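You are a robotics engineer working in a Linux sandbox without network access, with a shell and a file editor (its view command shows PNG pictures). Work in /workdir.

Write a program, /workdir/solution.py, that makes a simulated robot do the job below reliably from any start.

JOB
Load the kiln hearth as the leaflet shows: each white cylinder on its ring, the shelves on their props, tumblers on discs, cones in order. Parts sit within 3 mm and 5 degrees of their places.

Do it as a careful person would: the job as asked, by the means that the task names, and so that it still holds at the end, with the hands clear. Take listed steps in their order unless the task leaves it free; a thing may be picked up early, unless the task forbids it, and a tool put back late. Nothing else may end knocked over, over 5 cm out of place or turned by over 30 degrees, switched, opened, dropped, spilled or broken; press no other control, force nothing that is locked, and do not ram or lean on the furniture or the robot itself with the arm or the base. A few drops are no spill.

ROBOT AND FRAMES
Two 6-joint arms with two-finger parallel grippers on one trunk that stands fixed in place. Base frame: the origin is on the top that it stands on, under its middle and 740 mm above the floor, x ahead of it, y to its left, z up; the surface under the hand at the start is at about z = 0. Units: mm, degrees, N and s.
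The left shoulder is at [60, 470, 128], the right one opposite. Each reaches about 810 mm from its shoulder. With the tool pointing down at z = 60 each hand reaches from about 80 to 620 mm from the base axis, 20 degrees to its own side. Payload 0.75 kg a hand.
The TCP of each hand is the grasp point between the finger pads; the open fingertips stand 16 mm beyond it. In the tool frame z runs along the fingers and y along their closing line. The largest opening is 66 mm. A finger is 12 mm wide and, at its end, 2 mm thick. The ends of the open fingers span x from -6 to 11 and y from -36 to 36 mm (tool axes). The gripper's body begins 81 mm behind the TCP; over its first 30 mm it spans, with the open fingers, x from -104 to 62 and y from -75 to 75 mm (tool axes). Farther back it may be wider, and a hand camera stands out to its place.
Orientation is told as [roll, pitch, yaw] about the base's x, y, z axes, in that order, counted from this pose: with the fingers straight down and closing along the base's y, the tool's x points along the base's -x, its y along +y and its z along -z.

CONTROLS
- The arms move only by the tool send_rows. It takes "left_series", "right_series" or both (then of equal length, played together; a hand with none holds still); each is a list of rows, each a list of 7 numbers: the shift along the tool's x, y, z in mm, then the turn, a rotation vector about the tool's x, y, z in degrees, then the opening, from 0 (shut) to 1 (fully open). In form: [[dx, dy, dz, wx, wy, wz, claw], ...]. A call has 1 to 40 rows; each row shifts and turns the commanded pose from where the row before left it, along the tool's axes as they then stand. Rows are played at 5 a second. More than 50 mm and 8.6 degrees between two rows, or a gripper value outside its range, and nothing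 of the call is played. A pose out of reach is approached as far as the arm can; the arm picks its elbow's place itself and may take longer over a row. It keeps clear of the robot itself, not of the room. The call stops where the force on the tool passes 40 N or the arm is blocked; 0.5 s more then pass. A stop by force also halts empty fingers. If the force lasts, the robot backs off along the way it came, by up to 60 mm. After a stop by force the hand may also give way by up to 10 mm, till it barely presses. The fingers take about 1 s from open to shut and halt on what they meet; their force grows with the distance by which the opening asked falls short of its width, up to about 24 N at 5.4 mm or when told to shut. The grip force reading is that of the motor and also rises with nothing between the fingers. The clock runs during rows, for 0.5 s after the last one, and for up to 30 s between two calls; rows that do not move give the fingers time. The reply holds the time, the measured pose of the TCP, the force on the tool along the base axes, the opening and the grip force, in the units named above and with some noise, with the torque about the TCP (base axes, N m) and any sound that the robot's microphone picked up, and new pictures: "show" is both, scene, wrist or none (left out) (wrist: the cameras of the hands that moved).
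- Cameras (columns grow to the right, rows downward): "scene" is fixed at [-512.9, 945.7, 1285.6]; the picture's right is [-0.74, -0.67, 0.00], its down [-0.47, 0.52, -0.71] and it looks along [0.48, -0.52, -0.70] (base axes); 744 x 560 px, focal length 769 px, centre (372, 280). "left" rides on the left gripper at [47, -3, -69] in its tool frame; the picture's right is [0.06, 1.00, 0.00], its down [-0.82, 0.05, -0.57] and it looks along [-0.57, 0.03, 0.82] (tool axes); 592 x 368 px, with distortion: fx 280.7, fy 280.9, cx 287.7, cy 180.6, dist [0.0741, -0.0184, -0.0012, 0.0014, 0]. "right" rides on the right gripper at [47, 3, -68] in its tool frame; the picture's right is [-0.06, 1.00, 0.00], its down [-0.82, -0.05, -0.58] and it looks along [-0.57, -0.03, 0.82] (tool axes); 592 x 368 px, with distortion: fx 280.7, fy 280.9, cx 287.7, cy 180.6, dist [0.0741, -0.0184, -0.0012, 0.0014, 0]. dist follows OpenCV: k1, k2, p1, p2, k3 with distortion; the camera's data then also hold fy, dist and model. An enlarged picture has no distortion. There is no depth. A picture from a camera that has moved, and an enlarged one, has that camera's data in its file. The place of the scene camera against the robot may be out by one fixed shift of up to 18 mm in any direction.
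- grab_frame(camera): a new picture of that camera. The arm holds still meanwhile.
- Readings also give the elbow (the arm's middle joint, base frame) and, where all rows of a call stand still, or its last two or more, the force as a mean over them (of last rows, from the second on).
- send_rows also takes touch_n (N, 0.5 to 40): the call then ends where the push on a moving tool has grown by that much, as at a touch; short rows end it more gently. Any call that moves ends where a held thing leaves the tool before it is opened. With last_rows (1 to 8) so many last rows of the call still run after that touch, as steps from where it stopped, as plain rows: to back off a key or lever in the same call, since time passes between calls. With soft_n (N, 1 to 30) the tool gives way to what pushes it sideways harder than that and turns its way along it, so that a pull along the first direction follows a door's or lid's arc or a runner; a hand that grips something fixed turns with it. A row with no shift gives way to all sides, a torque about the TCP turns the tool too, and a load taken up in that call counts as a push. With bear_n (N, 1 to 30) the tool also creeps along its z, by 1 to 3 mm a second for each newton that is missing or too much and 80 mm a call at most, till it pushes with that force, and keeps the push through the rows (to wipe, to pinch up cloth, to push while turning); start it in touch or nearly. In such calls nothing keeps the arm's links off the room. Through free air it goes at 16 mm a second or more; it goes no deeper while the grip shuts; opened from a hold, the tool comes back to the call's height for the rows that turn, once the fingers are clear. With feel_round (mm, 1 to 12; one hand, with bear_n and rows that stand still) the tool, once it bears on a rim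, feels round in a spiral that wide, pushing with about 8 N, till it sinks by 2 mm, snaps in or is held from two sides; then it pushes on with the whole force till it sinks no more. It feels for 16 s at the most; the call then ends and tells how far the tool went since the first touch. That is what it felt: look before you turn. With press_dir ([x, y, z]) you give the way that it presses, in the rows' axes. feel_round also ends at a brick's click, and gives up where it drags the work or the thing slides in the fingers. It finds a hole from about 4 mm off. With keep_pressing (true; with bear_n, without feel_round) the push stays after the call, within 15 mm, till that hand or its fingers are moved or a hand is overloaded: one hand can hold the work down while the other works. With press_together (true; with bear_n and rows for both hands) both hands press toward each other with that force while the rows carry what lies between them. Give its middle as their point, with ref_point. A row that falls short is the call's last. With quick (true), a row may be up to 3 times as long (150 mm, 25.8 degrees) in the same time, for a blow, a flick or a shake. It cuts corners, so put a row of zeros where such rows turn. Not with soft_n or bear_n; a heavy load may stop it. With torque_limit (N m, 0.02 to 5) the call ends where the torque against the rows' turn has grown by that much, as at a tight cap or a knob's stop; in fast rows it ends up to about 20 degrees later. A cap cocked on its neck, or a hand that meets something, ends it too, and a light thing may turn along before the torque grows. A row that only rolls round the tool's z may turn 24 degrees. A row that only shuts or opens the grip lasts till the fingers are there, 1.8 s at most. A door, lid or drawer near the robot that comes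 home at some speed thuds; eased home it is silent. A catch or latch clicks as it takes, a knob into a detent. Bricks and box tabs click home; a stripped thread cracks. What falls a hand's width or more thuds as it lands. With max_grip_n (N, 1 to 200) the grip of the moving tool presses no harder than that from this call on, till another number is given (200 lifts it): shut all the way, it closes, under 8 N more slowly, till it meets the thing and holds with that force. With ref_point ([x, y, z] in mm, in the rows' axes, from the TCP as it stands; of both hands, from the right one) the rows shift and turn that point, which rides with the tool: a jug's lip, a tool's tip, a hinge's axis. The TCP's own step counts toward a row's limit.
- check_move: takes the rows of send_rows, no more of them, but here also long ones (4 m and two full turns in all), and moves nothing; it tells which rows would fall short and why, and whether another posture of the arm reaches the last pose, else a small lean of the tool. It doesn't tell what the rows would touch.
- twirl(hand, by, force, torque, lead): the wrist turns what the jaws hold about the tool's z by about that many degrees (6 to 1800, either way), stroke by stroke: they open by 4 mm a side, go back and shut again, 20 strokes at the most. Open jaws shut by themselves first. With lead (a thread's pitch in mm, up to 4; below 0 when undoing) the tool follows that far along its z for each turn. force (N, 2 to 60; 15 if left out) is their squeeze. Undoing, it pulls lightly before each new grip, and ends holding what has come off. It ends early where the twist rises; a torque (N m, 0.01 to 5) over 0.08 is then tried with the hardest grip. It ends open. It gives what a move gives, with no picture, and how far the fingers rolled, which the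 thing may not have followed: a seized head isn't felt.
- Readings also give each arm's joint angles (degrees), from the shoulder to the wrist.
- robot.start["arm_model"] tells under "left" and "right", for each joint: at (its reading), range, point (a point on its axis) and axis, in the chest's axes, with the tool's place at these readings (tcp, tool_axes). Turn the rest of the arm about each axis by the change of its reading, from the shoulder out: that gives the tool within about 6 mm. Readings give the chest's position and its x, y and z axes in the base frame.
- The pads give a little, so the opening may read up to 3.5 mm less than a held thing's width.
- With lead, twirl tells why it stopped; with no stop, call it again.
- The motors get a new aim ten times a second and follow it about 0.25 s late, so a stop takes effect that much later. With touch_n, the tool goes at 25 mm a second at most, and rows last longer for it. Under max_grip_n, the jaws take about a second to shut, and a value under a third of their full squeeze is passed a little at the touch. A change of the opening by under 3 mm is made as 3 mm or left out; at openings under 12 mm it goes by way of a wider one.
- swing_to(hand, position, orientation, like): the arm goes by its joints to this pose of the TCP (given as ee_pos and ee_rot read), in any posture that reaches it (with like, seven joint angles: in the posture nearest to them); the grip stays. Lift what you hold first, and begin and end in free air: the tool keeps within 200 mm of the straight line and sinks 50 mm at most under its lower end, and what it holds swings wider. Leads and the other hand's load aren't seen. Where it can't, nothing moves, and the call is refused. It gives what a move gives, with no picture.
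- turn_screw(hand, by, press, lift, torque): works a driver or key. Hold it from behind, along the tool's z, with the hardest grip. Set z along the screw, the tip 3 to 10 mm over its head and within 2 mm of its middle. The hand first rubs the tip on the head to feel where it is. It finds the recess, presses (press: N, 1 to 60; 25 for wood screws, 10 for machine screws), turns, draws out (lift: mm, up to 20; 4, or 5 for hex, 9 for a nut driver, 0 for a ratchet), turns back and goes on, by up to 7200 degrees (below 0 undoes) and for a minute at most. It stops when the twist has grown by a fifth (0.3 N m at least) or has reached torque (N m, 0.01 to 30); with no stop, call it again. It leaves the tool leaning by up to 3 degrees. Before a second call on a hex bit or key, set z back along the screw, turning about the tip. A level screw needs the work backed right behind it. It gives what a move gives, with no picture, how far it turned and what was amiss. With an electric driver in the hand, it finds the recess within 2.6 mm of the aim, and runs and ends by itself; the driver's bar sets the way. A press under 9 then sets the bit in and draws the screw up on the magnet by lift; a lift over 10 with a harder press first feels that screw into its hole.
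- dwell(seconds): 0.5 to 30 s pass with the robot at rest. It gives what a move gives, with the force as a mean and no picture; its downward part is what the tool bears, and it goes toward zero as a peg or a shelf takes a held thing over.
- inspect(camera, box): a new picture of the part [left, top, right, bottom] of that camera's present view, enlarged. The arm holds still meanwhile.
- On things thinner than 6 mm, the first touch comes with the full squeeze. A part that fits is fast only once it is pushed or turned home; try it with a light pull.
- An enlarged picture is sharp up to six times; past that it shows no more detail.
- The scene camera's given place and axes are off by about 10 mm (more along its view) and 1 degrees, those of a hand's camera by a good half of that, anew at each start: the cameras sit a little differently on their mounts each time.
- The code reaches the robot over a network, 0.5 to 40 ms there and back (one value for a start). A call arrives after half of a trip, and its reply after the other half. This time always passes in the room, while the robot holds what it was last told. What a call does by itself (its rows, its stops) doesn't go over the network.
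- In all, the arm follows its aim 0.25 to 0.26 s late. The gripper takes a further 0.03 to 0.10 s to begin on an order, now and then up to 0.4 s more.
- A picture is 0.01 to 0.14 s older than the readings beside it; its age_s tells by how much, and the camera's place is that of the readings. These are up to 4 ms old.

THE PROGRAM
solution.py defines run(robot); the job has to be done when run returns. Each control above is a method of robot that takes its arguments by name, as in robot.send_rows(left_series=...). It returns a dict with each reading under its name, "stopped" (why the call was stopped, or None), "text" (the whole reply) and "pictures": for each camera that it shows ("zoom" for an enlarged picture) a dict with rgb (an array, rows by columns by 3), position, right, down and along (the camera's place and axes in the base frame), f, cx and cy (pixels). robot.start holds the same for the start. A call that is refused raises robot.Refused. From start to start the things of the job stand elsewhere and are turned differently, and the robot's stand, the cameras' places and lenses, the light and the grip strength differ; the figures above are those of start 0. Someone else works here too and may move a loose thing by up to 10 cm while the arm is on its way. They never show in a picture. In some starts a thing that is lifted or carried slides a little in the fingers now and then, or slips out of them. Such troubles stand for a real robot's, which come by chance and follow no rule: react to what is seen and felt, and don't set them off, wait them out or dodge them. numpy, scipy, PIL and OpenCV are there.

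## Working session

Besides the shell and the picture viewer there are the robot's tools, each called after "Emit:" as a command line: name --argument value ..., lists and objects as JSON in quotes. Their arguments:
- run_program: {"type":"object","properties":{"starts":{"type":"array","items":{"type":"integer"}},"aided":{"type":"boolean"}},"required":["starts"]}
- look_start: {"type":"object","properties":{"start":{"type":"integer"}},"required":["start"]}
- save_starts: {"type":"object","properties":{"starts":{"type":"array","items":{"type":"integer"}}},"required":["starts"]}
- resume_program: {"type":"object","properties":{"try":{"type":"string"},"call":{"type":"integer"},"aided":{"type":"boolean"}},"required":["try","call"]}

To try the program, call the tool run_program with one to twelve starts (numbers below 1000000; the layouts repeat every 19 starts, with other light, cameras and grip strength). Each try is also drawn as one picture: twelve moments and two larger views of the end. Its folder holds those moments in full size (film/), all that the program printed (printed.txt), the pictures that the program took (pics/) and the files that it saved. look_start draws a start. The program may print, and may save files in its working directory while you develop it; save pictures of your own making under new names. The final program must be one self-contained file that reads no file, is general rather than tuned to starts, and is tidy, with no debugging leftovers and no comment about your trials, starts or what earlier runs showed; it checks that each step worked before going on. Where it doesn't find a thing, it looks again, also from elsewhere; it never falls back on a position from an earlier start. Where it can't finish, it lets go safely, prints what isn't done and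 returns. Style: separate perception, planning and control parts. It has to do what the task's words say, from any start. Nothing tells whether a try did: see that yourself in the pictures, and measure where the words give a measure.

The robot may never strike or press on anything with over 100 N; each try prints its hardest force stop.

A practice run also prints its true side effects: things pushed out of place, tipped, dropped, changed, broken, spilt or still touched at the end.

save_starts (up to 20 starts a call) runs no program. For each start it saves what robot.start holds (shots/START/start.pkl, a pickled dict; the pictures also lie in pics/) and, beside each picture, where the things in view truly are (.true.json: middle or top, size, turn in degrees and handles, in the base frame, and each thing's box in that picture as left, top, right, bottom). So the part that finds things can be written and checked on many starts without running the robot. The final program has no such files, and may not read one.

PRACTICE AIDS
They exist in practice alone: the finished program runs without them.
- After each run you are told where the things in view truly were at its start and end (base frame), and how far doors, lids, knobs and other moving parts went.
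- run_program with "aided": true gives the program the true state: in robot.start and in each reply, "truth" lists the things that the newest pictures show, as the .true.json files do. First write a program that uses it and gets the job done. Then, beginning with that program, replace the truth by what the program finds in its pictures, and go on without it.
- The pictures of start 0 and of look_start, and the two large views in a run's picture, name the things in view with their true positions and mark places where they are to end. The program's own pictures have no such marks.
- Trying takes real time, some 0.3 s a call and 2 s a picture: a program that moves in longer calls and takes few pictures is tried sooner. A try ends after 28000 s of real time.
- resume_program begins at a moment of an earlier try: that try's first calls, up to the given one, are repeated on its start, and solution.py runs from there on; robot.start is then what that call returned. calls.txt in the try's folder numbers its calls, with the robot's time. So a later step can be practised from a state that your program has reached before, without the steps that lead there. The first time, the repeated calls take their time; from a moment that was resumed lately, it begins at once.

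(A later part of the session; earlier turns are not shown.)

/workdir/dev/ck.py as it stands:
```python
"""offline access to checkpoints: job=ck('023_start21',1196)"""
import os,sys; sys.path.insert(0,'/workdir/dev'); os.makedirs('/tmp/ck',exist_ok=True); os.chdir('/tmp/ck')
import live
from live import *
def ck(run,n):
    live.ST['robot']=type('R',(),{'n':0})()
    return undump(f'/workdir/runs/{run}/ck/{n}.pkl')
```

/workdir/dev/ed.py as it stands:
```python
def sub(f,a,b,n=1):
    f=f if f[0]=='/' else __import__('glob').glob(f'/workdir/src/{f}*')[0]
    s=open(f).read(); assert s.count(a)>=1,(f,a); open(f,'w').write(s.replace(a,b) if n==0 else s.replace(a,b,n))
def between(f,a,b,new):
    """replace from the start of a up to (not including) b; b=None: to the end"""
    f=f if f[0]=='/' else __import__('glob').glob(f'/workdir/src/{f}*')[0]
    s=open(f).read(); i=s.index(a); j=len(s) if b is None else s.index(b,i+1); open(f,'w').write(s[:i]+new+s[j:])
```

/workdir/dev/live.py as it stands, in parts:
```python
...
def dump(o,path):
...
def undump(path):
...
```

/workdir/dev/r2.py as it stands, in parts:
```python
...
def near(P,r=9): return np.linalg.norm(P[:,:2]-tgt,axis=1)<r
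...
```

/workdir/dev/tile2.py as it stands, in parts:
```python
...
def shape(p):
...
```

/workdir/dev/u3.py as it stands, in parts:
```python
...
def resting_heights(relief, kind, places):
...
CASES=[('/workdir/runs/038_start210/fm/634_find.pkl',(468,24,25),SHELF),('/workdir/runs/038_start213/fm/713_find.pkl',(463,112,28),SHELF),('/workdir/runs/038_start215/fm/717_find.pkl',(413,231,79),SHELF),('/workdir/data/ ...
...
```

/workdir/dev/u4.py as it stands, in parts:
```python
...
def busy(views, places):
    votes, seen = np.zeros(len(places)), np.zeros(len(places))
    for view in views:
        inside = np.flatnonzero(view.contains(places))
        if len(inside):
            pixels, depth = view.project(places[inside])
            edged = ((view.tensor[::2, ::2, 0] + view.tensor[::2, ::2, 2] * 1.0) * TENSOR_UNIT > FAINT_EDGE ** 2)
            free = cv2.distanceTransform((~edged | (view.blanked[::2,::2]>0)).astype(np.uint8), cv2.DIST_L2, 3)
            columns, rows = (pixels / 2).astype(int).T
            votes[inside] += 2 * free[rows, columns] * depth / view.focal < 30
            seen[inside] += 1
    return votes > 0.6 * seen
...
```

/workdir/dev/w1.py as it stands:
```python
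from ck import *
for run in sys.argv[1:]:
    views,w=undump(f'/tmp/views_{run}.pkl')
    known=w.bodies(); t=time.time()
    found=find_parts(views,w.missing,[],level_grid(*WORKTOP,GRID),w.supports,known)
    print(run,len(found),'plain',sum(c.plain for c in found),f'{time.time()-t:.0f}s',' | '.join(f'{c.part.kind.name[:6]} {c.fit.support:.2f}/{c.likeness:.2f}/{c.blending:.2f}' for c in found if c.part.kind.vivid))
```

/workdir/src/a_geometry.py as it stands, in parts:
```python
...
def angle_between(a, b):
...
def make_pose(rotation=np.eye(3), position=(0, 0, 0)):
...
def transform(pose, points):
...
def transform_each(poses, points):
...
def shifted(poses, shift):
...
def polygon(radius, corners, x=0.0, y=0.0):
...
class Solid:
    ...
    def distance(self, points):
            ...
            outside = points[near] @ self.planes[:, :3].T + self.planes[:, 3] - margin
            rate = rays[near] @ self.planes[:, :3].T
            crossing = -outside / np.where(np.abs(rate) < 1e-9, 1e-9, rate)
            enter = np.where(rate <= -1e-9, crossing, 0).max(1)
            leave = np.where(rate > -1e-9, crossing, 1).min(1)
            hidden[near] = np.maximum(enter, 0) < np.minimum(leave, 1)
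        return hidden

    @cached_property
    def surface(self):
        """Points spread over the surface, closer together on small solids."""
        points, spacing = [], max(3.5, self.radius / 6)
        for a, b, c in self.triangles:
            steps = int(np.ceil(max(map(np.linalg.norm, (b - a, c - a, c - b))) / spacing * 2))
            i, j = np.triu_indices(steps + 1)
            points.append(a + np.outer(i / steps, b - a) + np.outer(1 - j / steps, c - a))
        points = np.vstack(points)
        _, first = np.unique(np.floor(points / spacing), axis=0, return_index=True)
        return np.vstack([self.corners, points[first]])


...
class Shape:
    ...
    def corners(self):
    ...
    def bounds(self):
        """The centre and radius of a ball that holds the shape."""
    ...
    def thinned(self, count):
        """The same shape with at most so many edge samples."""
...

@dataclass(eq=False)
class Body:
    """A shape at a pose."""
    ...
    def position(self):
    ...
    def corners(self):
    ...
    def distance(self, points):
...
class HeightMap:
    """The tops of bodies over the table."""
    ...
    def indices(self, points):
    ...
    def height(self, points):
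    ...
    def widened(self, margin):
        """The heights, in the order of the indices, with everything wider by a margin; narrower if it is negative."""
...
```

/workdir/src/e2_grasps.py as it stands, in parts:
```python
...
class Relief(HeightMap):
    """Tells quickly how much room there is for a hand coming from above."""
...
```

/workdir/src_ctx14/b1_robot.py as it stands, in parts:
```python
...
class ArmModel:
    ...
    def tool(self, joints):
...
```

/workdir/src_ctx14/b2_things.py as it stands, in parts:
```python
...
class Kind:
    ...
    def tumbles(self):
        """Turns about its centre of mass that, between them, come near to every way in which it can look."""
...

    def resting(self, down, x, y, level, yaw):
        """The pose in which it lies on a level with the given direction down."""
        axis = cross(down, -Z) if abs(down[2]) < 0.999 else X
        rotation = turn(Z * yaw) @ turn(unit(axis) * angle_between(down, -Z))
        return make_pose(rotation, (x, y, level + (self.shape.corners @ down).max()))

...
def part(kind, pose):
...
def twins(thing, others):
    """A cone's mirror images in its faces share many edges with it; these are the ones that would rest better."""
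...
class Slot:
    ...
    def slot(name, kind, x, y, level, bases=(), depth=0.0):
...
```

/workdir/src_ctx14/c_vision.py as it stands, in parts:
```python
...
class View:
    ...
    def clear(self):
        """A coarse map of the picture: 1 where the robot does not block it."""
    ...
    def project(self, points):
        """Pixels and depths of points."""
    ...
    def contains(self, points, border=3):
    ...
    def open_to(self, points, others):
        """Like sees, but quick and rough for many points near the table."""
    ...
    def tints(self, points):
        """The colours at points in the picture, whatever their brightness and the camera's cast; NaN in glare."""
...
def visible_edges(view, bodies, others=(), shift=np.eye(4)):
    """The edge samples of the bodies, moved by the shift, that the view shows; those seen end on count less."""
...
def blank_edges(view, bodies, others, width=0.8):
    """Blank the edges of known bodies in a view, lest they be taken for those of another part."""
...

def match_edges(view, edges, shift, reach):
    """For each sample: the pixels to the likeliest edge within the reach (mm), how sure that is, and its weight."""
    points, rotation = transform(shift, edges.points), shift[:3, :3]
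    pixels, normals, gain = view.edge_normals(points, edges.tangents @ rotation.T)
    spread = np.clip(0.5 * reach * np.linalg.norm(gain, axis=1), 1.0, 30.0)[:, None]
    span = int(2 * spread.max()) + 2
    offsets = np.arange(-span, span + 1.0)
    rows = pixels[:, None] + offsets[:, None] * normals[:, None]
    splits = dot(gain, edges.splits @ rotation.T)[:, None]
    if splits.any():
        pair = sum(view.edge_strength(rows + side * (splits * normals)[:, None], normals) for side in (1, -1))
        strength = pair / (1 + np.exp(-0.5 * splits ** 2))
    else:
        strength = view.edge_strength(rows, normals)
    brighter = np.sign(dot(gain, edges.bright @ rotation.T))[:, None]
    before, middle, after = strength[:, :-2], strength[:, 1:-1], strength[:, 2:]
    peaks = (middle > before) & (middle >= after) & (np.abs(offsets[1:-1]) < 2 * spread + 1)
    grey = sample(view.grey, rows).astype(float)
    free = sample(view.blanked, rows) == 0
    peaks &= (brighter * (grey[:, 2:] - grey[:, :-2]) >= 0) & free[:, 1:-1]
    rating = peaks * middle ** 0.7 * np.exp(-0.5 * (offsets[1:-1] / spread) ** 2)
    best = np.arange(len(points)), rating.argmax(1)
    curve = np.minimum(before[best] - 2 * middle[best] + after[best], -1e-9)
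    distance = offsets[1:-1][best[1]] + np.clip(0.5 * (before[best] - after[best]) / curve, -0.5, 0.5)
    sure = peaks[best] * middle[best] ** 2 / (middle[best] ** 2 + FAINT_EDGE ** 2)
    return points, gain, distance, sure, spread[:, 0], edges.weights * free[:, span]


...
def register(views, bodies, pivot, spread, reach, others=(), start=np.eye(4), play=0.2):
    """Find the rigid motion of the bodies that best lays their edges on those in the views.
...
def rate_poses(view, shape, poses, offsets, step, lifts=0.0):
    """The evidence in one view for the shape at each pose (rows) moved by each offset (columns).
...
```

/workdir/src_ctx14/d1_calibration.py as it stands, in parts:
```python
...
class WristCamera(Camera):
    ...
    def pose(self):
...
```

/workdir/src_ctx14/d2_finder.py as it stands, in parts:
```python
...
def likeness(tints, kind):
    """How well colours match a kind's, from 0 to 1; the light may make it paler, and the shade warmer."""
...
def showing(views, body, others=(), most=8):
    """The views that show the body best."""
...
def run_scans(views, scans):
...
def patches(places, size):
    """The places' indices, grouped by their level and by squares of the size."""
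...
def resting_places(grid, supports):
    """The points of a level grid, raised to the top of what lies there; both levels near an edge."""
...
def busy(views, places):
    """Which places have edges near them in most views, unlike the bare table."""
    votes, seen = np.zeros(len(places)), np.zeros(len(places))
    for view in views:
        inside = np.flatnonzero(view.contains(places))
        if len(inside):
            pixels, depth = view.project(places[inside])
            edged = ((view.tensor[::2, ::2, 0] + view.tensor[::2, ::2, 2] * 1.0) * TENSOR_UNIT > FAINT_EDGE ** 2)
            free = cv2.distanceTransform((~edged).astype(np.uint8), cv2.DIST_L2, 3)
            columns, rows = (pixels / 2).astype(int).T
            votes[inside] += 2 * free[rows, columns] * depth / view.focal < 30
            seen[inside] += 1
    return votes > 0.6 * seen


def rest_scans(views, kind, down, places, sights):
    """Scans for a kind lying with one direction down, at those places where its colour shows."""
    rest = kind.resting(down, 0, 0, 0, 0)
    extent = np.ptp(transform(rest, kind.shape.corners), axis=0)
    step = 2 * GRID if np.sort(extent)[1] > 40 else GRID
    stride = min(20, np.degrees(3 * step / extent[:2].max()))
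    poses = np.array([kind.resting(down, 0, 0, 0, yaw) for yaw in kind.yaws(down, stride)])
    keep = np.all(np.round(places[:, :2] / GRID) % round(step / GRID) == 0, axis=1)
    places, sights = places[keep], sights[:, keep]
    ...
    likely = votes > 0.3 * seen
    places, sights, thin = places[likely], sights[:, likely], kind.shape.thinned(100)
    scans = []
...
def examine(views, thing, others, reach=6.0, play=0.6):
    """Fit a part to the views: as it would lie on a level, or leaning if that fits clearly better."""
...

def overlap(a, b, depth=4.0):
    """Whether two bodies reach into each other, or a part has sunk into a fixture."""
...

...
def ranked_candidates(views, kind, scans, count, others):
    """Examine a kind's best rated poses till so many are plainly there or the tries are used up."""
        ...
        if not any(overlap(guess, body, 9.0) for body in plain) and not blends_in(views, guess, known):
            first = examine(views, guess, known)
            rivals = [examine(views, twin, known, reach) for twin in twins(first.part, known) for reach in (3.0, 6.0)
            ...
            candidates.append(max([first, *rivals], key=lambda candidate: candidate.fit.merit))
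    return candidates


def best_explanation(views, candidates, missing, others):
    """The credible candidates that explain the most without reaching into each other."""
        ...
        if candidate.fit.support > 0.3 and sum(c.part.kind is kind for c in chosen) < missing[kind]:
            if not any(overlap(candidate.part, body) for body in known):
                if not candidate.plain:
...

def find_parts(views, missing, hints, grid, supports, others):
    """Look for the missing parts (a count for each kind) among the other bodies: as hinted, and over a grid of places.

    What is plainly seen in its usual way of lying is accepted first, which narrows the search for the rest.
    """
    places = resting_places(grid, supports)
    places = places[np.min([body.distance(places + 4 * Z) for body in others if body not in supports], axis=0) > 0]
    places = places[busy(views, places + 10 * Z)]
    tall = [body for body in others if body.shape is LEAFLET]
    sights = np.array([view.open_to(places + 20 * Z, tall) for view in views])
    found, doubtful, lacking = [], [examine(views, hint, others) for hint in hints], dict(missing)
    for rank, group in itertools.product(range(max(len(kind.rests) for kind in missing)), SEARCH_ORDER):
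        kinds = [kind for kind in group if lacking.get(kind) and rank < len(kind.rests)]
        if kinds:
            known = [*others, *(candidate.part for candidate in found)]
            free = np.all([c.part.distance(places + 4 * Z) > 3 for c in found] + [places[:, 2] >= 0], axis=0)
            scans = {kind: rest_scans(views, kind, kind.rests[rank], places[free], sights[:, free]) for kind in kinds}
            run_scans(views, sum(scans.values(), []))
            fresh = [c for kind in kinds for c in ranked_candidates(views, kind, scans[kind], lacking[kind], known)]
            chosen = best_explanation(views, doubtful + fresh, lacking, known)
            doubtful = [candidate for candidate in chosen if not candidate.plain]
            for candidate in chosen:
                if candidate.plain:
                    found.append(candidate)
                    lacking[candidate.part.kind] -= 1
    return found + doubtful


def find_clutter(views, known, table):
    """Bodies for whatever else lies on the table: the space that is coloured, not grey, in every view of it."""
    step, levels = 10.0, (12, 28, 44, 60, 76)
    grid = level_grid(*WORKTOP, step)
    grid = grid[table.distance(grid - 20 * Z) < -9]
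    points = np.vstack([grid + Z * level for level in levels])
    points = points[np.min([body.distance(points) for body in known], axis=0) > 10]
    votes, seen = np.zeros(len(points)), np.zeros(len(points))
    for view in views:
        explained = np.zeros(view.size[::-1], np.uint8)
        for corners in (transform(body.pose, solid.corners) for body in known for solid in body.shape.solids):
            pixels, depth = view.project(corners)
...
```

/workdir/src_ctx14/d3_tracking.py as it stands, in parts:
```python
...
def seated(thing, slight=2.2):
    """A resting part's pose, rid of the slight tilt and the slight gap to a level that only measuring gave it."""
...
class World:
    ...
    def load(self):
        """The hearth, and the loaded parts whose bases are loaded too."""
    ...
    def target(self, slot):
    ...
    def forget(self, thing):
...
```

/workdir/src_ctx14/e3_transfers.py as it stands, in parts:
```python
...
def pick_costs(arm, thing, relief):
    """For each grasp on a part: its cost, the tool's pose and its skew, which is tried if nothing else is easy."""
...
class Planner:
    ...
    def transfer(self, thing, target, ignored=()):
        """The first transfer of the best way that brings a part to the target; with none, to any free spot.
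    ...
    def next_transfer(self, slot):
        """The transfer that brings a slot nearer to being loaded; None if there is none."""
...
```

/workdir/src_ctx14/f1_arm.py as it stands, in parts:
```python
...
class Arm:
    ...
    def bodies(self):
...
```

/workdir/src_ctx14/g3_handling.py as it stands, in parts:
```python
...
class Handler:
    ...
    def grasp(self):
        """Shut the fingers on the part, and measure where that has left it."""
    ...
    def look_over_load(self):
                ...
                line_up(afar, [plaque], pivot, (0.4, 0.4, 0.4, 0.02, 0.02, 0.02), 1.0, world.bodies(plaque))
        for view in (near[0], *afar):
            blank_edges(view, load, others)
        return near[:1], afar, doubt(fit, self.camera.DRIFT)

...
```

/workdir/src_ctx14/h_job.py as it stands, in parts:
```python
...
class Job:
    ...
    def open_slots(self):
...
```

View /workdir/pics/m.png

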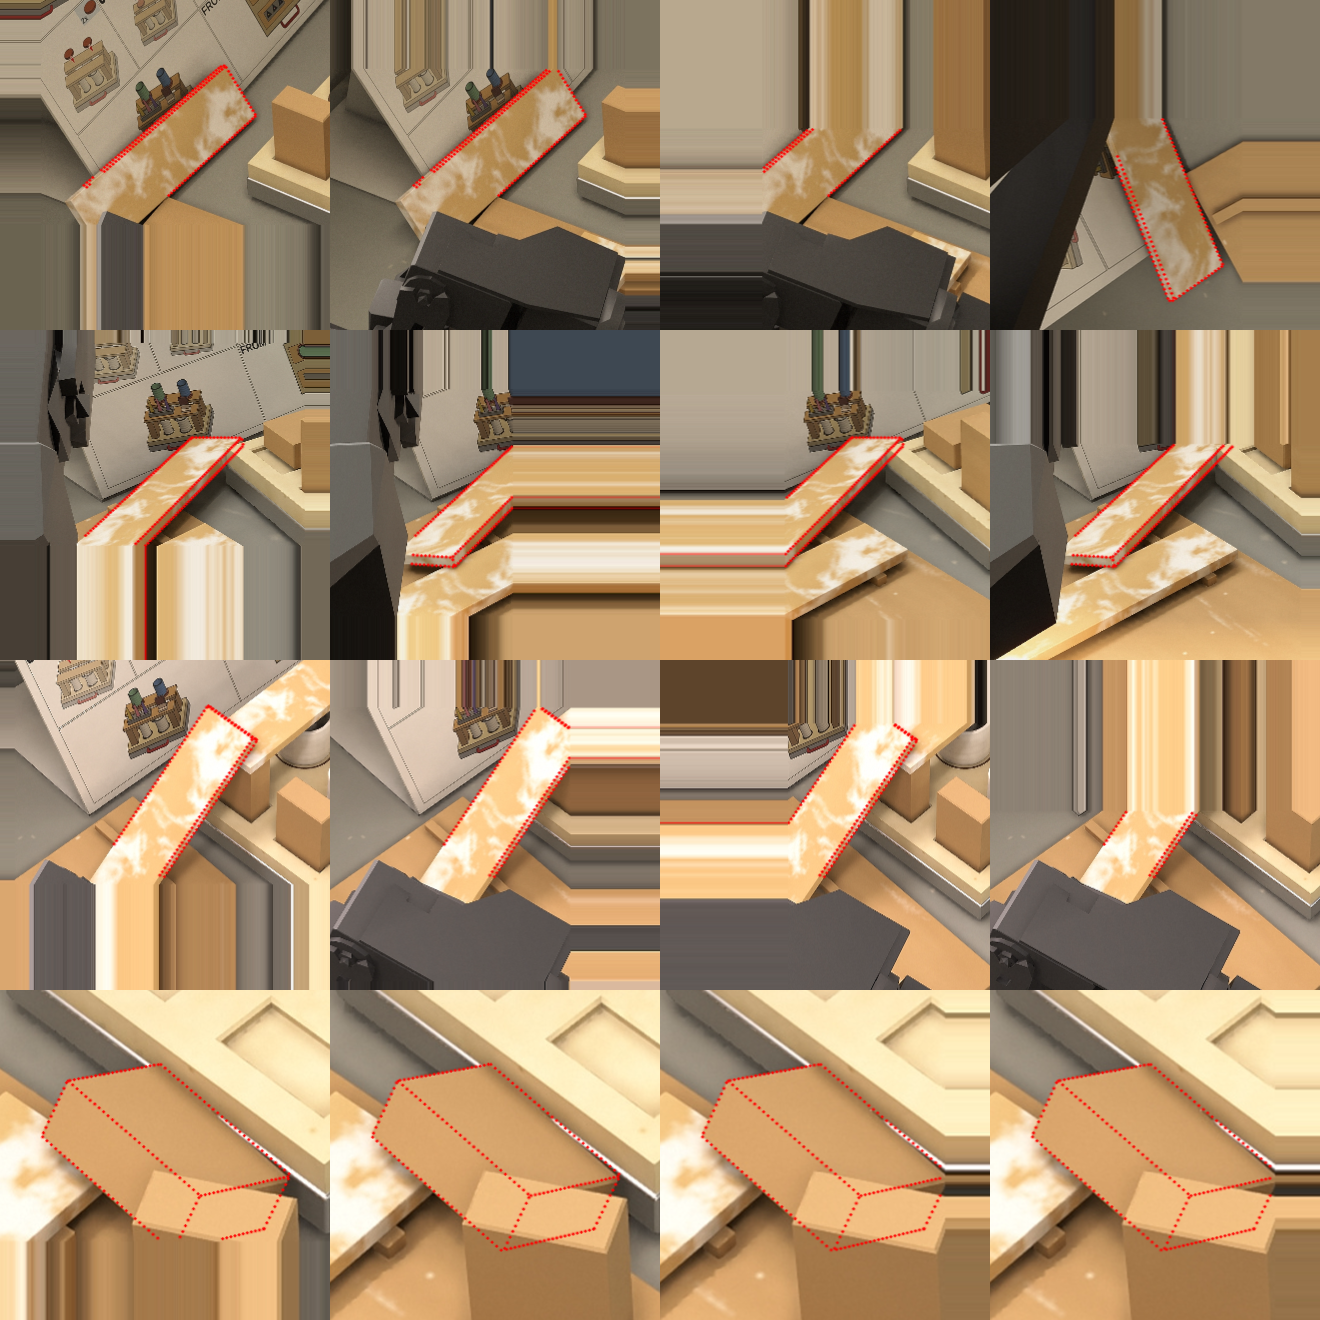

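```bash
cd /workdir/dev; python - <<'EOF'
from ed import *
sub('b2','''    def resting(self, down''','''    @cached_property
    def undersides(self):
        """For each of its tumbles, points on the side that is down."""
        undersides = []
        for points in transform_each(self.tumbles, np.vstack([solid.surface for solid in self.shape.solids])):
            points = points[np.argsort(points[:, 2])].astype(np.float32)
            undersides.append(points[np.unique(points[:, :2] // (0.9 * self.grain) @ [1, 1000], return_index=True)[1]])
        return undersides

    def resting(self, down''')
sub('d2','''            free = cv2.distanceTransform((~edged).astype(np.uint8), cv2.DIST_L2, 3)
''','''            free = cv2.distanceTransform(~edged | view.blanked[::2, ::2], cv2.DIST_L2, 3)
''')
sub('d2','"""Which places have edges near them in most views, unlike the bare table."""','"""Which places have unexplained edges near them in most views, unlike the bare table."""')
sub('d2','''def rest_scans(views''','''def shows_colour(views, sights, kind, points):
    """At which points a kind's colour shows in a good share of the views that have a sight of them."""
    votes, seen = np.zeros(len(points)), np.zeros(len(points))
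    for view, sight in zip(views, sights):
        inside = np.flatnonzero(sight & view.contains(points))
        votes[inside] += likeness(view.tints(points[inside]), kind) > 0.2
        seen[inside] += 1
    return votes > 0.3 * seen


def rest_scans(views''')
between('d2','''    votes, seen = np.zeros(len(places)), np.zeros(len(places))
    for view, sight in zip(views, sights):
        inside = np.flatnonzero(sight)
''','''    places, sights, thin =''','''    likely = shows_colour(views, sights, kind, places + rest[:3, 3])
''')
sub('d2','''@dataclass
class Candidate:''','''def resting_heights(kind, ground, places):
    """How high a part's centre of mass lies over places (columns) in its tumbles (rows); NaN where it would topple."""
    slack, heights = 0.3 * kind.grain, np.zeros((len(kind.tumbles), len(places)), np.float32)
    narrow, wide = ground.widened(-slack), ground.widened(1.5 * slack)
    origins = ground.indices(places)[:, None] - ground.indices(300 * X)
    for row, points in zip(heights, kind.undersides):
        cells = origins + ground.indices(points + 300 * X)
        row[:] = (narrow.take(cells, mode="clip") - points[:, 2]).max(1)
        touching = row[:, None] + points[:, 2] - wide.take(cells, mode="clip") < 0.7 * kind.grain
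        row[~(touching @ (points[:, :2] @ polygon(1, 8).T > -slack)).all(1)] = np.nan
    return heights


def tumbled_poses(views, kind, grid, others):
    """For places of a grid, the best rated pose in which a kind can rest anyhow on other bodies; the best first."""
    ground, step, levels = HeightMap(others), GRID * round(0.65 * kind.grain / GRID), np.arange(4, 220, 8)
    grid = grid[np.all(np.round(grid[:, :2]) % step == 0, axis=1)]
    grid = grid[busy(views, grid + np.outer(ground.height(grid) + 10, Z))]
    above = levels - ground.height(grid)[:, None]
    likely = (above > -4) & (above < kind.shape.bounds[1])
    points = (grid[:, None] + np.outer(levels, Z))[likely]
    likely[likely] = shows_colour(views, (view.open_to(points, ()) for view in views), kind, points)
    grid, likely, thin = grid[likely.any(1)], likely[likely.any(1)], kind.shape.thinned(60)
    poses, best = np.zeros((len(grid), 4, 4)), np.zeros(len(grid))
    for patch in patches(grid, 170):
        heights, middle = resting_heights(kind, ground, grid[patch]), grid[patch].mean(0)
        heights[~likely[patch, np.nan_to_num(heights // 8).astype(int).clip(0, len(levels) - 1)]] = np.nan
        ratings = np.zeros_like(heights)
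        for view in showing(views, Body(thin, make_pose(position=middle + 30 * Z)), most=10):
            ratings += rate_poses(view, thin, shifted(kind.tumbles, middle), grid[patch] - middle, step, heights)
            view.charts.pop("powers", None)
        rows, best[patch] = ratings.argmax(0), ratings.max(0)
        poses[patch] = shifted(kind.tumbles[rows], grid[patch] + np.outer(heights[rows, np.arange(len(rows))], Z))
    return poses[np.argsort(-best)[:(best > 0).sum()]]


@dataclass
class Candidate:''')
sub('d2','''def best_explanation(''','''def tumbled_candidates(views, kind, grid, count, others):
    """Fit a kind roughly from many different ways of leaning or lying on other bodies, and examine the best."""
    def distinct(bodies, most):
        chosen = []
        for body in bodies:
            gaps = (np.linalg.norm(body.corners[:, None] - other.corners, axis=2).min(1).max() for other in chosen)
            if len(chosen) < most and all(gap > 1.5 * kind.grain for gap in gaps):
                chosen.append(body)
        return chosen

    merits, thin = {}, kind.shape.thinned(80)
    for guess in distinct([Body(thin, pose) for pose in tumbled_poses(views, kind, grid, others)[:1500]], 80):
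        fit = register(showing(views, guess), [guess], guess.position, (8, 8, 8, 10, 10, 12), 0.8 * kind.grain, others,
                       play=0.8)
        merits[part(kind, fit.shift @ guess.pose)] = fit.merit
    return [examine_with_twins(views, guess, others)
            for guess in distinct(sorted(merits, key=merits.get, reverse=True), count + 4)]


def best_explanation(''')
sub('d2','''def overlap(a, b''','''def examine_with_twins(views, thing, others):
    first = examine(views, thing, others)
    rivals = [examine(views, twin, others, reach) for twin in twins(first.part, others) for reach in (3.0, 6.0)
              if first.fit.support > 0.35]
    return max([first, *rivals], key=lambda candidate: candidate.fit.merit)


def overlap(a, b''')
between('d2','''            first = examine(views, guess, known)''','''    return candidates
''','''            candidates.append(examine_with_twins(views, guess, known))
''')
sub('d2','if not any(overlap(candidate.part, body) for body in known):','if not any(overlap(candidate.part, body) for body in [GROUND, *known]):')
between('d2','def find_parts(','def find_clutter','''def find_parts(views, missing, hints, grid, supports, others, anyhow):
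    """Look for the missing parts (a count for each kind) among the other bodies: as hinted, and over a grid of places.

    What is plainly seen in its usual way of lying is accepted first, which narrows the search for the rest.
    If asked, what is still missing then is looked for lying anyhow.
    """
    def at_rest(kinds, rank, known):
        free = np.all([c.part.distance(places + 4 * Z) > 3 for c in found] + [places[:, 2] >= 0], axis=0)
        scans = {kind: rest_scans(views, kind, kind.rests[rank], places[free], sights[:, free])
                 for kind in kinds if rank < len(kind.rests)}
        run_scans(views, sum(scans.values(), []))
        return [c for kind in scans for c in ranked_candidates(views, kind, scans[kind], lacking[kind], known)]

    def tumbled(kinds, known):
        return [c for kind in kinds for c in tumbled_candidates(views, kind, grid, lacking[kind], known)]

    places = resting_places(grid, supports)
    places = places[np.min([body.distance(places + 4 * Z) for body in others if body not in supports], axis=0) > 0]
    places = places[busy(views, places + 10 * Z)]
    tall = [body for body in others if body.shape is LEAFLET]
    sights = np.array([view.open_to(places + 20 * Z, tall) for view in views])
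    found, doubtful, lacking = [], [examine(views, hint, others) for hint in hints], dict(missing)
    ranks = max(len(kind.rests) for kind in missing)
    for rank, group in itertools.product(range(ranks + anyhow), SEARCH_ORDER):
        kinds, known = [kind for kind in group if lacking.get(kind)], [*others, *(c.part for c in found)]
        fresh = at_rest(kinds, rank, known) if rank < ranks else tumbled(kinds, known)
        chosen = best_explanation(views, doubtful + fresh, lacking, known)
        doubtful = [candidate for candidate in chosen if not candidate.plain]
        for candidate in chosen:
            if candidate.plain:
                found.append(candidate)
                lacking[candidate.part.kind] -= 1
    return found + doubtful


''')
EOF
grep -n "blank_edges" ../src/*.py
```

```text
../src/c_vision.py:147:def blank_edges(view, bodies, others, width=0.8):
../src/g3_handling.py:157:            blank_edges(view, load, others)
```

```bash
cd /workdir/dev; python - <<'EOF'
from ed import *
between('d2','def find_parts(','def find_clutter','''def find_parts(views, missing, hints, grid, supports, others):
    """Look for the missing parts (a count for each kind) among the other bodies: as hinted, and over a grid of places.

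    What is plainly seen in its usual way of lying is accepted first, which narrows the search for the rest.
    """
    def at_rest(kinds, rank):
        free = np.all([c.part.distance(places + 4 * Z) > 3 for c in found] + [places[:, 2] >= 0], axis=0)
        scans = {kind: rest_scans(views, kind, kind.rests[rank], places[free], sights[:, free])
                 for kind in kinds if rank < len(kind.rests)}
        run_scans(views, sum(scans.values(), []))
        return [c for kind in scans for c in ranked_candidates(views, kind, scans[kind], lacking[kind], known)]

    def tumbled(kinds):
        return [c for kind in kinds for c in tumbled_candidates(views, kind, grid, lacking[kind], known)]

    blank_edges(views, others, (), 2.5)
    places = resting_places(grid, supports)
    places = places[np.min([body.distance(places + 4 * Z) for body in others if body not in supports], axis=0) > 0]
    places = places[busy(views, places + 10 * Z)]
    tall = [body for body in others if body.shape is LEAFLET]
    sights = np.array([view.open_to(places + 20 * Z, tall) for view in views])
    found, doubtful, lacking, known = [], [examine(views, hint, others) for hint in hints], dict(missing), list(others)
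    ranks = max(len(kind.rests) for kind in missing)
    for rank, group in itertools.product(range(ranks + 1), SEARCH_ORDER):
        kinds = [kind for kind in group if lacking.get(kind)]
        if kinds:
            fresh = at_rest(kinds, rank) if rank < ranks else tumbled(kinds)
            chosen = best_explanation(views, doubtful + fresh, lacking, known)
            doubtful = [candidate for candidate in chosen if not candidate.plain]
            for candidate in chosen:
                if candidate.plain:
                    blank_edges(views, [candidate.part], known, 2.5)
                    found.append(candidate)
                    known.append(candidate.part)
                    lacking[candidate.part.kind] -= 1
    return found + doubtful


''')
between('c_','def blank_edges','def match_edges','''def blank_edges(views, bodies, others, width):
    """Blank the edges of known bodies in some views, lest they be taken for those of another part."""
    for view, body in itertools.product(views, bodies):
        edges = visible_edges(view, [body], [other for other in [*bodies, *others] if other is not body])
        if len(edges.points):
            ends = edges.points[:, None] + edges.tangents[:, None] * [[-0.55], [0.55]] * body.shape.spacing
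            pixels, depth = view.project(ends)
            stroke = int(max(4.0, (width + edges.splits.any()) * view.focal / depth.mean()))
            cv2.polylines(view.blanked, list(np.round(8 * pixels).astype(np.int32)), False, 1, stroke, shift=3)
            view.charts.clear()


''')
sub('g3','''        for view in (near[0], *afar):
            blank_edges(view, load, others)
''','''        blank_edges([near[0], *afar], load, others, 0.8)
''')
EOF
cat > u5.py <<'EOF'
from u3 import *
from u3 import CASES
for p,P,kind in CASES:
    D=load(p); w=D['world']; t=time.time()
    found=find_parts(D['views'],w.missing,w.hints,D['grid'],w.supports,w.bodies(*w.clutter))
    print(p[-28:],f'{time.time()-t:.0f}s',[(c.part.kind.name,c.part.position.round(),f'{c.fit.support:.2f}/{c.fit.evidence:.0f}') for c in found])
EOF
(python u5.py > /tmp/u5.txt 2>&1 &) ; python w1.py 034_start100 034_start113 034_start124 2>&1 | cut -c1-300; cat /tmp/u5.txt
```

```text
034_start100 18 plain 18 73s blue t 0.90/0.80/0.01 | tile 0.79/0.97/0.03 | pink c 0.77/0.95/0.00 | disc 0.77/0.99/0.07 | disc 0.77/1.00/0.09 | yellow 0.77/0.89/0.05 | purple 0.68/0.88/0.03
034_start113 18 plain 18 49s blue t 0.88/0.91/0.00 | yellow 0.85/0.95/0.02 | pink c 0.81/0.96/0.02 | purple 0.83/0.84/0.00 | disc 0.81/0.94/0.03 | disc 0.80/0.90/0.02 | tile 0.72/0.79/0.06
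034_start124 18 plain 18 50s disc 0.81/0.99/0.03 | tile 0.81/0.97/0.04 | blue t 0.84/0.81/0.00 | purple 0.76/0.94/0.04 | pink c 0.80/0.96/0.02 | disc 0.77/0.99/0.03 | yellow 0.70/0.92/0.04
038_start210/fm/634_find.pkl 21s [('shelf', array([469.,  21.,  31.]), '0.83/612')]
038_start213/fm/713_find.pkl 22s [('shelf', array([464., 114.,  27.]), '0.90/817')]
038_start215/fm/717_find.pkl 22s [('shelf', array([414., 231.,  79.]), '0.84/593')]
kdir/data/fm161/304_find.pkl 23s [('prop', array([327., 101.,  33.]), '0.58/356')]
```

```bash
cd /workdir/dev; cat > u6.py <<'EOF'
from fmv import *
import glob
rows=[]
for run in sys.argv[1:]:
    for p in sorted(glob.glob(f'/workdir/runs/{run}/fm/*_find.pkl'),key=lambda s:int(s.split('/')[-1].split('_')[0])):
        live.ST['robot']=type('R',(),{'n':0})()
        D=undump(p)
        if len(D['views'])>30 or int(p.split('/')[-1].split('_')[0])>1500: continue
        D=load(p); w=D['world']; views=D['views']; mid=D['grid'].mean(0)
        T=[t for n,TT in D['truth'] for t in TT]; C=np.array([t['centre'] for t in T])
        for th in w.parts:
            if np.abs(th.position-mid)[:2].max()<170:
                c=examine(views,th,w.bodies(th,*w.clutter)); d=np.linalg.norm(C-th.position,axis=1); 
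                d2=np.linalg.norm(C-c.part.position,axis=1).min()
                if d.min()>6 and th.kind is not TILE or c.fit.support<0.6: print(run[-3:],p.split('/')[-1][:-9],th.kind.name,'L' if th in w.loaded.values() else '-',f'off {d.min():.0f} after {d2:.0f} sup {c.fit.support:.2f}/{c.fit.expected:.0f} col {c.colour:.2f}')
                else: rows.append(c.fit.support)
print(len(rows),np.percentile(rows,[0,5,50]))
EOF
(python u6.py 038_start210 038_start216 > /tmp/a.txt 2>&1 &); python u6.py 038_start213 038_start215; sleep 5; cat /tmp/a.txt
```

```text
213 247 purple cone - off 92 after 92 sup 0.94/232 col 0.98
213 269 purple cone - off 92 after 92 sup 0.89/370 col 0.97
213 302 purple cone - off 92 after 92 sup 0.91/298 col 0.96
213 302 green tumbler - off 7 after 5 sup 0.79/510 col 0.88
213 302 disc - off 6 after 6 sup 0.60/409 col 0.75
213 394 purple cone - off 92 after 92 sup 0.92/196 col 0.99
213 713 prop L off 44 after 38 sup 0.15/436 col 0.81
213 862 wide cylinder L off 22 after 16 sup 0.42/474 col 0.84
213 862 prop L off 44 after 43 sup 0.14/516 col 0.42
215 288 disc - off 94 after 94 sup 0.00/468 col -0.00
215 308 purple cone - off 63 after 62 sup 0.89/191 col 0.84
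215 395 purple cone - off 63 after 63 sup 0.77/287 col 0.86
215 717 shelf L off 6 after 6 sup 0.40/532 col 0.78
215 717 prop L off 1 after 4 sup 0.43/169 col 0.82
215 958 prop L off 1 after 4 sup 0.44/835 col 0.79
215 958 wide cylinder L off 1 after 2 sup 0.30/714 col 0.43
215 958 prop L off 1 after 3 sup 0.28/482 col 0.51
215 1094 prop L off 1 after 1 sup 0.54/645 col 0.81
215 1094 wide cylinder L off 1 after 3 sup 0.33/777 col 0.44
215 1094 prop L off 1 after 1 sup 0.24/637 col 0.68
52 [0.66 0.7  0.82]
210 240 pink cone - off 94 after 95 sup 0.75/393 col 0.83
210 262 pink cone - off 94 after 95 sup 0.77/363 col 0.82
216 858 pink cone - off 108 after 108 sup 0.85/433 col 0.82
216 975 pink cone - off 156 after 156 sup 0.83/363 col 0.84
216 1099 purple cone - off 81 after 81 sup 0.84/276 col 0.81
216 1126 purple cone - off 81 after 81 sup 0.87/304 col 0.84
216 1141 purple cone - off 81 after 81 sup 0.87/305 col 0.84
216 1156 purple cone - off 81 after 81 sup 0.86/335 col 0.82
216 1171 purple cone - off 81 after 81 sup 0.87/257 col 0.83
216 1186 purple cone - off 81 after 81 sup 0.88/303 col 0.83
76 [0.61 0.7  0.83]
```

```bash
cd /workdir/dev; ls ../runs/038_start210/ck ../runs/037_start161/ck ../runs/038_start216/ck | tr '\n' ' '; cat > u7.py <<'EOF'
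from u3 import *
import glob
RUN=['038_start210','038_start213','038_start215','037_start161']
for (p,P,kind),run in zip(CASES,RUN):
    D=load(p); w=D['world']; n=int(p.split('/')[-1].split('_')[0])
    found=find_parts(D['views'],w.missing,w.hints,D['grid'],w.supports,w.bodies(*w.clutter))
    for c in found: c.part.pose=seated(c.part); w.add(c.part)
    k=max(m for m in (int(f.split('/')[-1][:-4]) for f in glob.glob(f'/workdir/runs/{run}/ck/*.pkl')) if m<n)
    job=ck(run,k); job.world=job.cell.world=job.surveyor.world=job.planner.world=w
    live.dump(job,f'/tmp/case_{run}.pkl')
EOF
python u7.py; cat > u8.py <<'EOF'
from ck import *
live.ST['robot']=type('R',(),{'n':0})()
def show(t): return None if t is None else f"{t.thing.kind.name} at {t.thing.position} {t.arm.hand} tilt {angle_between(t.tool[:3,2],-Z):.0f} skew {t.skew} cost {t.cost:.1f} final {t.final} force {t.grasp.forces} to {None if t.goal is None else t.goal[:3,3]} down {None if t.goal is None else -t.goal[2,:3]}"
if __name__=='__main__':
  for run in ['038_start210','038_start213','038_start215','037_start161']:
    job=undump(f'/tmp/case_{run}.pkl'); w=job.world; slot=job.open_slots[0]; th=w.parts[-1]; t=time.time()
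    print(run,slot.name,th.position,'down',-th.pose[2,:3]); print('  own',show(job.planner.transfer(th,w.target(slot)))); print('  next',show(job.planner.next_transfer(slot)),f'{time.time()-t:.0f}s')
EOF
python u8.py
```

```text
../runs/037_start161/ck: 122.pkl 158.pkl 195.pkl 232.pkl 268.pkl 408.pkl 454.pkl 489.pkl 601.pkl 722.pkl  ../runs/038_start210/ck: 1001.pkl 125.pkl 1398.pkl 1524.pkl 160.pkl 1697.pkl 1778.pkl 1842.pkl 2003.pkl 207.pkl 2129.pkl 2361.pkl 2389.pkl 240.pkl 2428.pkl 2465.pkl 262.pkl 2941.pkl 300.pkl 342.pkl 386.pkl 416.pkl 458.pkl 496.pkl 543.pkl 594.pkl 834.pkl 871.pkl 903.pkl  ../runs/038_start216/ck: 1016.pkl 1061.pkl 1111.pkl 126.pkl 167.pkl 210.pkl 257.pkl 295.pkl 345.pkl 386.pkl 441.pkl 459.pkl 498.pkl 536.pkl 584.pkl 626.pkl 682.pkl 720.pkl 778.pkl 824.pkl 858.pkl 903.pkl 941.pkl 975.pkl 038_start210 rear shelf [469.29  20.76  30.11] down [ 0.8   0.03 -0.59]
  own shelf at [469.29  20.76  30.11] left tilt 90 skew 0 cost inf final True force 200.0 to [ 336.14 -115.43  121.  ] down [-0. -0. -1.]
  next shelf at [321.13 175.56  22.  ] left tilt 35 skew 0 cost 4.7 final True force 200.0 to [ 336.14 -115.43  121.  ] down [-0. -0. -1.] 0s
038_start213 rear shelf [464.26 114.25  27.88] down [ 0.19 -0.   -0.98]
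  own shelf at [464.26 114.25  27.88] left tilt 46 skew 0 cost 10.8 final True force 200.0 to [400.97 -81.43 121.  ] down [-0. -0. -1.]
  next shelf at [464.26 114.25  27.88] left tilt 46 skew 0 cost 10.8 final True force 200.0 to [400.97 -81.43 121.  ] down [-0. -0. -1.] 1s
038_start215 front shelf [414.   231.4   78.73] down [-0.02  0.58 -0.81]
  own shelf at [414.   231.4   78.73] left tilt 20 skew 0 cost 1.9 final True force 200.0 to [327.07  42.65 121.  ] down [-0. -0. -1.]
  next shelf at [414.   231.4   78.73] left tilt 20 skew 0 cost 1.9 final True force 200.0 to [327.07  42.65 121.  ] down [-0. -0. -1.] 0s
037_start161 front right prop [326.97 101.26  36.24] down [-0.53 -0.84 -0.05]
  own prop at [326.97 101.26  36.24] left tilt 90 skew 0 cost inf final True force 200.0 to [ 308.2  -147.77   78.5 ] down [-0. -0. -1.]
  next prop at [271.49 138.35  46.5 ] right tilt 40 skew 0 cost 9.3 final True force 200.0 to [ 308.2  -147.77   78.5 ] down [-0. -0. -1.] 1s
```

```bash
cd /workdir/dev; cat > u9.py <<'EOF'
"""every kind x stable rest x random places: does a chain of transfers reach the slot?"""
from u8 import *
import copy
RESTS={WIDE:[X,Z],NARROW:[X,Z],GREEN:[X,Z],PROP:[Y,X],SHELF:[-Z,X],DISC:[-Z,X],PLAQUE:[Z,X,Y],TILE:[TILE.rests[1],Y],PINK:[PINK.rests[1]]}
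def world_for(run,kind):
    job=undump(f'/workdir/runs/{run}/end.pkl'); w=job.world
    slot=[s for s in PLAN if s.kind is kind][-1]
    for s in PLAN[PLAN.index(slot):]: w.forget(w.loaded[s])
    job.planner.failures=[]
    return job,slot
def chain(job,slot,th):
    out=''
    for _ in range(6):
        t=job.planner.next_transfer(slot)
        if t is None: return out+'X'
        if t.final: return out+'F'
        out+='r' if t.grasp.forces==FIRM else 's'
        t.thing.pose=t.goal if t.grasp.forces==FIRM or 'laid' not in G else G['laid'](part(th.kind,t.goal),Relief(job.world.bodies(th)))
    return out+'?'
if __name__=='__main__':
  rng=np.random.default_rng(0)
  for kind,downs in RESTS.items():
    if len(sys.argv)>2 and kind.name.split()[0] not in sys.argv[2:]: continue
    for down in downs:
        job,slot=world_for(sys.argv[1],kind); w=job.world; relief=Relief(w.bodies()); res=[]; t=time.time()
        while len(res)<12:
            x,y=rng.uniform(120,560),rng.uniform(-560,560); pose=kind.resting(down,x,y,0,rng.uniform(0,360))
            hs=relief.height(transform(pose,np.vstack([s.surface for s in kind.shape.solids])))
            if np.ptp(hs)>0.5 or hs.max()>20: continue
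            th=part(kind,shifted(pose,hs.max()*Z)); w.parts.append(th); r=chain(job,slot,th); w.parts.remove(th)
            res.append(r if r[-1]=='F' else f'{r}({x:.0f},{y:.0f})')
        print(kind.name,down,*res,f'{time.time()-t:.0f}s',flush=True)
EOF
ls ../runs/036*/end.pkl; R=$(ls -d ../runs/036* | head -1 | xargs basename); (python u9.py $R wide narrow green prop > /tmp/a.txt 2>&1 &); python u9.py $R shelf disc plaque tile pink; sleep 20; cat /tmp/a.txt
```

```text
Traceback (most recent call last):
  File "/workdir/dev/u9.py", line 25, in <module>
    job,slot=world_for(sys.argv[1],kind); w=job.world; relief=Relief(w.bodies()); res=[]; t=time.time()
             ~~~~~~~~~^^^^^^^^^^^^^^^^^^
  File "/workdir/dev/u9.py", line 6, in world_for
    job=undump(f'/workdir/runs/{run}/end.pkl'); w=job.world
  File "/workdir/dev/live.py", line 37, in undump
    return U(open(path,'rb')).load()
             ~~~~^^^^^^^^^^^
FileNotFoundError: [Errno 2] No such file or directory: '/workdir/runs/036_start133/end.pkl'ls: cannot access '../runs/036*/end.pkl': No such file or directory
Traceback (most recent call last):
  File "/workdir/dev/u9.py", line 25, in <module>
    job,slot=world_for(sys.argv[1],kind); w=job.world; relief=Relief(w.bodies()); res=[]; t=time.time()
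             ~~~~~~~~~^^^^^^^^^^^^^^^^^^
  File "/workdir/dev/u9.py", line 6, in world_for
    job=undump(f'/workdir/runs/{run}/end.pkl'); w=job.world
  File "/workdir/dev/live.py", line 37, in undump
    return U(open(path,'rb')).load()
             ~~~~^^^^^^^^^^^
FileNotFoundError: [Errno 2] No such file or directory: '/workdir/runs/036_start133/end.pkl'
```

```bash
cd /workdir/dev; ls ../runs/*/end.pkl | tail -14; ls -d ../runs/036* ../runs/037*; ls ../runs/036_start133; tail -2 ../runs/037_start15*/log.txt
```

```text
../runs/037_start154/end.pkl
../runs/037_start156/end.pkl
../runs/037_start159/end.pkl
../runs/037_start160/end.pkl
../runs/037_start161/end.pkl
../runs/038_start210/end.pkl
../runs/038_start211/end.pkl
../runs/038_start213/end.pkl
../runs/038_start215/end.pkl
../runs/038_start216/end.pkl
../runs/036_start133
../runs/036_start134
../runs/036_start136
../runs/036_start147
../runs/036_start150
../runs/037_start154
../runs/037_start156
../runs/037_start159
../runs/037_start160
../runs/037_start161
calls.pkl
calls.txt
ck
film
film.png
log.txt
pics
printed.txt
snap
solution.py
trace.pkltail: option used in invalid context -- 2
```

```bash
cd /workdir/dev; R=037_start154; (python u9.py $R wide narrow green prop > /tmp/a.txt 2>&1 &); python u9.py $R shelf disc plaque tile pink; sleep 20; cat /tmp/a.txt
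```

```text
shelf [-0. -0. -1.] F F F F F F F F F F F F 1s
shelf [1. 0. 0.] X(152,-284) X(167,-54) X(439,-467) X(325,363) X(162,-555) X(195,86) X(206,528) X(329,-271) X(207,153) X(343,353) X(380,-179) X(548,445) 1s
disc [-0. -0. -1.] F F F F F F F F F F F F 1s
disc [1. 0. 0.] F F F F F F X(240,491) F F F F F 1s
plaque [0. 0. 1.] X(538,-526) X(132,186) X(374,331) X(309,378) X(175,130) X(294,325) X(327,-195) X(556,469) X(478,-460) X(382,-162) X(381,-328) X(276,-547) 11s
plaque [1. 0. 0.] X(157,177) X(393,-343) X(454,-476) X(200,-34) X(127,-144) X(213,-414) X(368,-346) X(321,-509) X(491,-556) X(458,-194) X(120,148) X(397,-278) 1s
plaque [0. 1. 0.] rF X(131,177) X(286,239) rF rF X(158,-57) rF rF rF X(384,-528) rF rF 6s
tile [0.96 0.   0.27] X(242,231) rrF X(365,304) rrF X(152,205) rrF X(129,70) X(154,-131) rrF X(142,-262) X(138,59) rrF 16s
tile [0. 1. 0.] X(320,-437) X(237,495) X(458,-537) F F F F F F F X(195,-6) X(486,-34) 7s
pink cone [-1.    0.    0.05] rrF rrF srrF rF rF rrF rF rrF rF rrF rF rF 38s
wide cylinder [1. 0. 0.] F rF rF rF F rF F F rF F F F 14s
wide cylinder [0. 0. 1.] rF rF rF rF rF rF rF rF rF rF rF rF 28s
narrow cylinder [1. 0. 0.] F F rF F F F F F F F rF F 7s
narrow cylinder [0. 0. 1.] rF rF rF rF rF rF rF rF rF rF rF rF 26s
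green tumbler [1. 0. 0.] rF rF rF F F F rF F rF F F F 11s
```

```bash
cd /workdir/dev; cat /tmp/a.txt | tail -3; cat > u10.py <<'EOF'
from u9 import *
job,slot=world_for('037_start154',TILE); w=job.world; relief=Relief(w.bodies()); g=GRASPS[TILE]
for down in (TILE.rests[1],Y):
  for xy in ((242,231),(365,304),(154,-131)):
    z=relief.height(np.array([*xy,0.]))
    row=[]
    for yaw in range(0,360,45):
        th=part(TILE,TILE.resting(down,*xy,z,yaw)); r=[pick_costs(a,th,relief) for a in job.cell.arms]
        row.append('/'.join(f"{c[0].min():.0f}:{np.isfinite(c[0]).sum()}" for c in r))
    print(down,xy,z,*row)
th=part(TILE,TILE.resting(TILE.rests[1],300,300,9,0)); c,t,s=pick_costs(job.cell.arms[0],th,relief)
for i in np.flatnonzero(np.isfinite(c)): print(g.contacts[i],g.widths[i],g.tools[i,:3,2],f'{c[i]:.1f}',s[i])
EOF
python u10.py
```

```text
narrow cylinder [1. 0. 0.] F F rF F F F F F F F rF F 7s
narrow cylinder [0. 0. 1.] rF rF rF rF rF rF rF rF rF rF rF rF 26s
green tumbler [1. 0. 0.] rF rF rF F F F rF F rF F F F 11s
[0.96 0.   0.27] (242, 231) 9.0 1:8/inf:0 1:16/inf:0 1:12/inf:0 1:3/inf:0 1:7/inf:0 1:18/inf:0 1:14/inf:0 1:4/inf:0
[0.96 0.   0.27] (365, 304) 9.0 1:20/inf:0 1:19/inf:0 1:16/inf:0 1:11/inf:0 1:20/inf:0 1:20/inf:0 1:15/inf:0 1:11/inf:0
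[0.96 0.   0.27] (154, -131) 0.0 inf:0/2:8 8:1/3:6 32:1/3:6 inf:0/2:9 inf:0/2:9 6:3/3:5 28:2/4:6 inf:0/2:8
[0. 1. 0.] (242, 231) 9.0 1:42/inf:0 1:9/inf:0 1:26/inf:0 1:52/inf:0 1:41/inf:0 1:8/inf:0 1:24/inf:0 1:52/inf:0
[0. 1. 0.] (365, 304) 9.0 1:47/inf:0 1:37/inf:0 1:65/inf:0 1:59/inf:0 1:47/inf:0 1:36/inf:0 1:64/inf:0 1:59/inf:0
[0. 1. 0.] (154, -131) 0.0 25:13/3:26 inf:0/1:26 24:3/2:26 6:6/3:17 23:11/3:28 inf:0/2:28 21:3/2:28 7:6/3:19
[-0. -0. -9.] 35.9 [-0.87  0.   -0.5 ] 9.3 0
[-0. -0. -9.] 35.9 [-0.94  0.   -0.34] 5.9 0
[-0. -0. -9.] 35.9 [-0.98  0.   -0.17] 3.7 0
[-0. -0. -9.] 35.9 [-1.  0. -0.] 2.2 0
[-0. -0. -9.] 35.9 [-0.98  0.    0.17] 1.4 0
[-0. -0. -9.] 35.9 [-0.94  0.    0.34] 1.2 0
[-0. -0. -9.] 35.9 [-0.87  0.    0.5 ] 1.5 0
[-0. -0. -9.] 35.9 [-0.77  0.    0.64] 2.1 0
[-0. -0. -9.] 35.9 [-0.64  0.    0.77] 2.7 0
[-0. -0. -9.] 35.9 [-0.5   0.    0.87] 3.7 0
[-0. -0. -9.] 35.9 [0.34 0.   0.94] 10.2 0
[-0. -0. -9.] 35.9 [0.5  0.   0.87] 6.4 0
[-0. -0. -9.] 35.9 [0.64 0.   0.77] 4.3 0
[-0. -0. -9.] 35.9 [0.77 0.   0.64] 2.9 0
[-0. -0. -9.] 35.9 [0.87 0.   0.5 ] 1.9 0
[-0. -0. -9.] 35.9 [0.94 0.   0.34] 1.2 0
[-0. -0. -9.] 35.9 [0.98 0.   0.17] 1.1 0
[-0. -0. -9.] 35.9 [1. 0. 0.] 1.4 0
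[-0. -0. -9.] 35.9 [ 0.98  0.   -0.17] 1.9 0
[-0. -0. -9.] 35.9 [ 0.94  0.   -0.34] 2.6 0
[-0. -0. -9.] 35.9 [ 0.87  0.   -0.5 ] 3.4 0
```

```bash
cd /workdir/dev; cat /tmp/a.txt | tail -3; grep -n "rests" ../src/*.py | cut -c1-170
```

```text
green tumbler [0. 0. 1.] X(162,-555) rF rF rF rF rF rF X(206,528) rF rF rF rF 33s
prop [0. 1. 0.] F F F F F rF F F F F X(183,-545) F 5s
prop [1. 0. 0.] rF F F rF F F rF F X(240,491) F F rF 8s
../src/b2_things.py:88:    rests: tuple = (-Z,)   # the directions that can point down when it lies at rest, the usual one first
../src/b2_things.py:194:        lean = min(angle_between(downs, rest).min() for rest in thing.kind.rests[:2])
../src/b2_things.py:208:    """A place in the leaflet: its pose in the hearth's frame, and the places that it rests on."""
../src/d2_finder.py:161:    if kind is SHELF and down is kind.rests[0]:
../src/d2_finder.py:333:        scans = {kind: rest_scans(views, kind, kind.rests[rank], places[free], sights[:, free])
../src/d2_finder.py:334:                 for kind in kinds if rank < len(kind.rests)}
../src/d2_finder.py:348:    ranks = max(len(kind.rests) for kind in missing)
../src/d3_tracking.py:79:        """A slot's pose on the hearth, and on the part that it rests on as that truly lies; a socket has only that."""
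../src/e2_grasps.py:136:    lying, fans = YELLOW.resting(YELLOW.rests[1], 0, 0, 0, 0), []
../src/e3_transfers.py:52:    lying = kind.resting(kind.rests[1], 0, 0, BOARD_TOP, 0)
../src/e3_transfers.py:132:        for downs in ([-Z], kind.rests[:2]):
../src/g3_handling.py:44:        """Measure the part; as the level that it rests on is known, an error of height is the arm's."""
../src/g3_handling.py:263:        for downs in ([-Z], thing.kind.rests[1:2], None):
```

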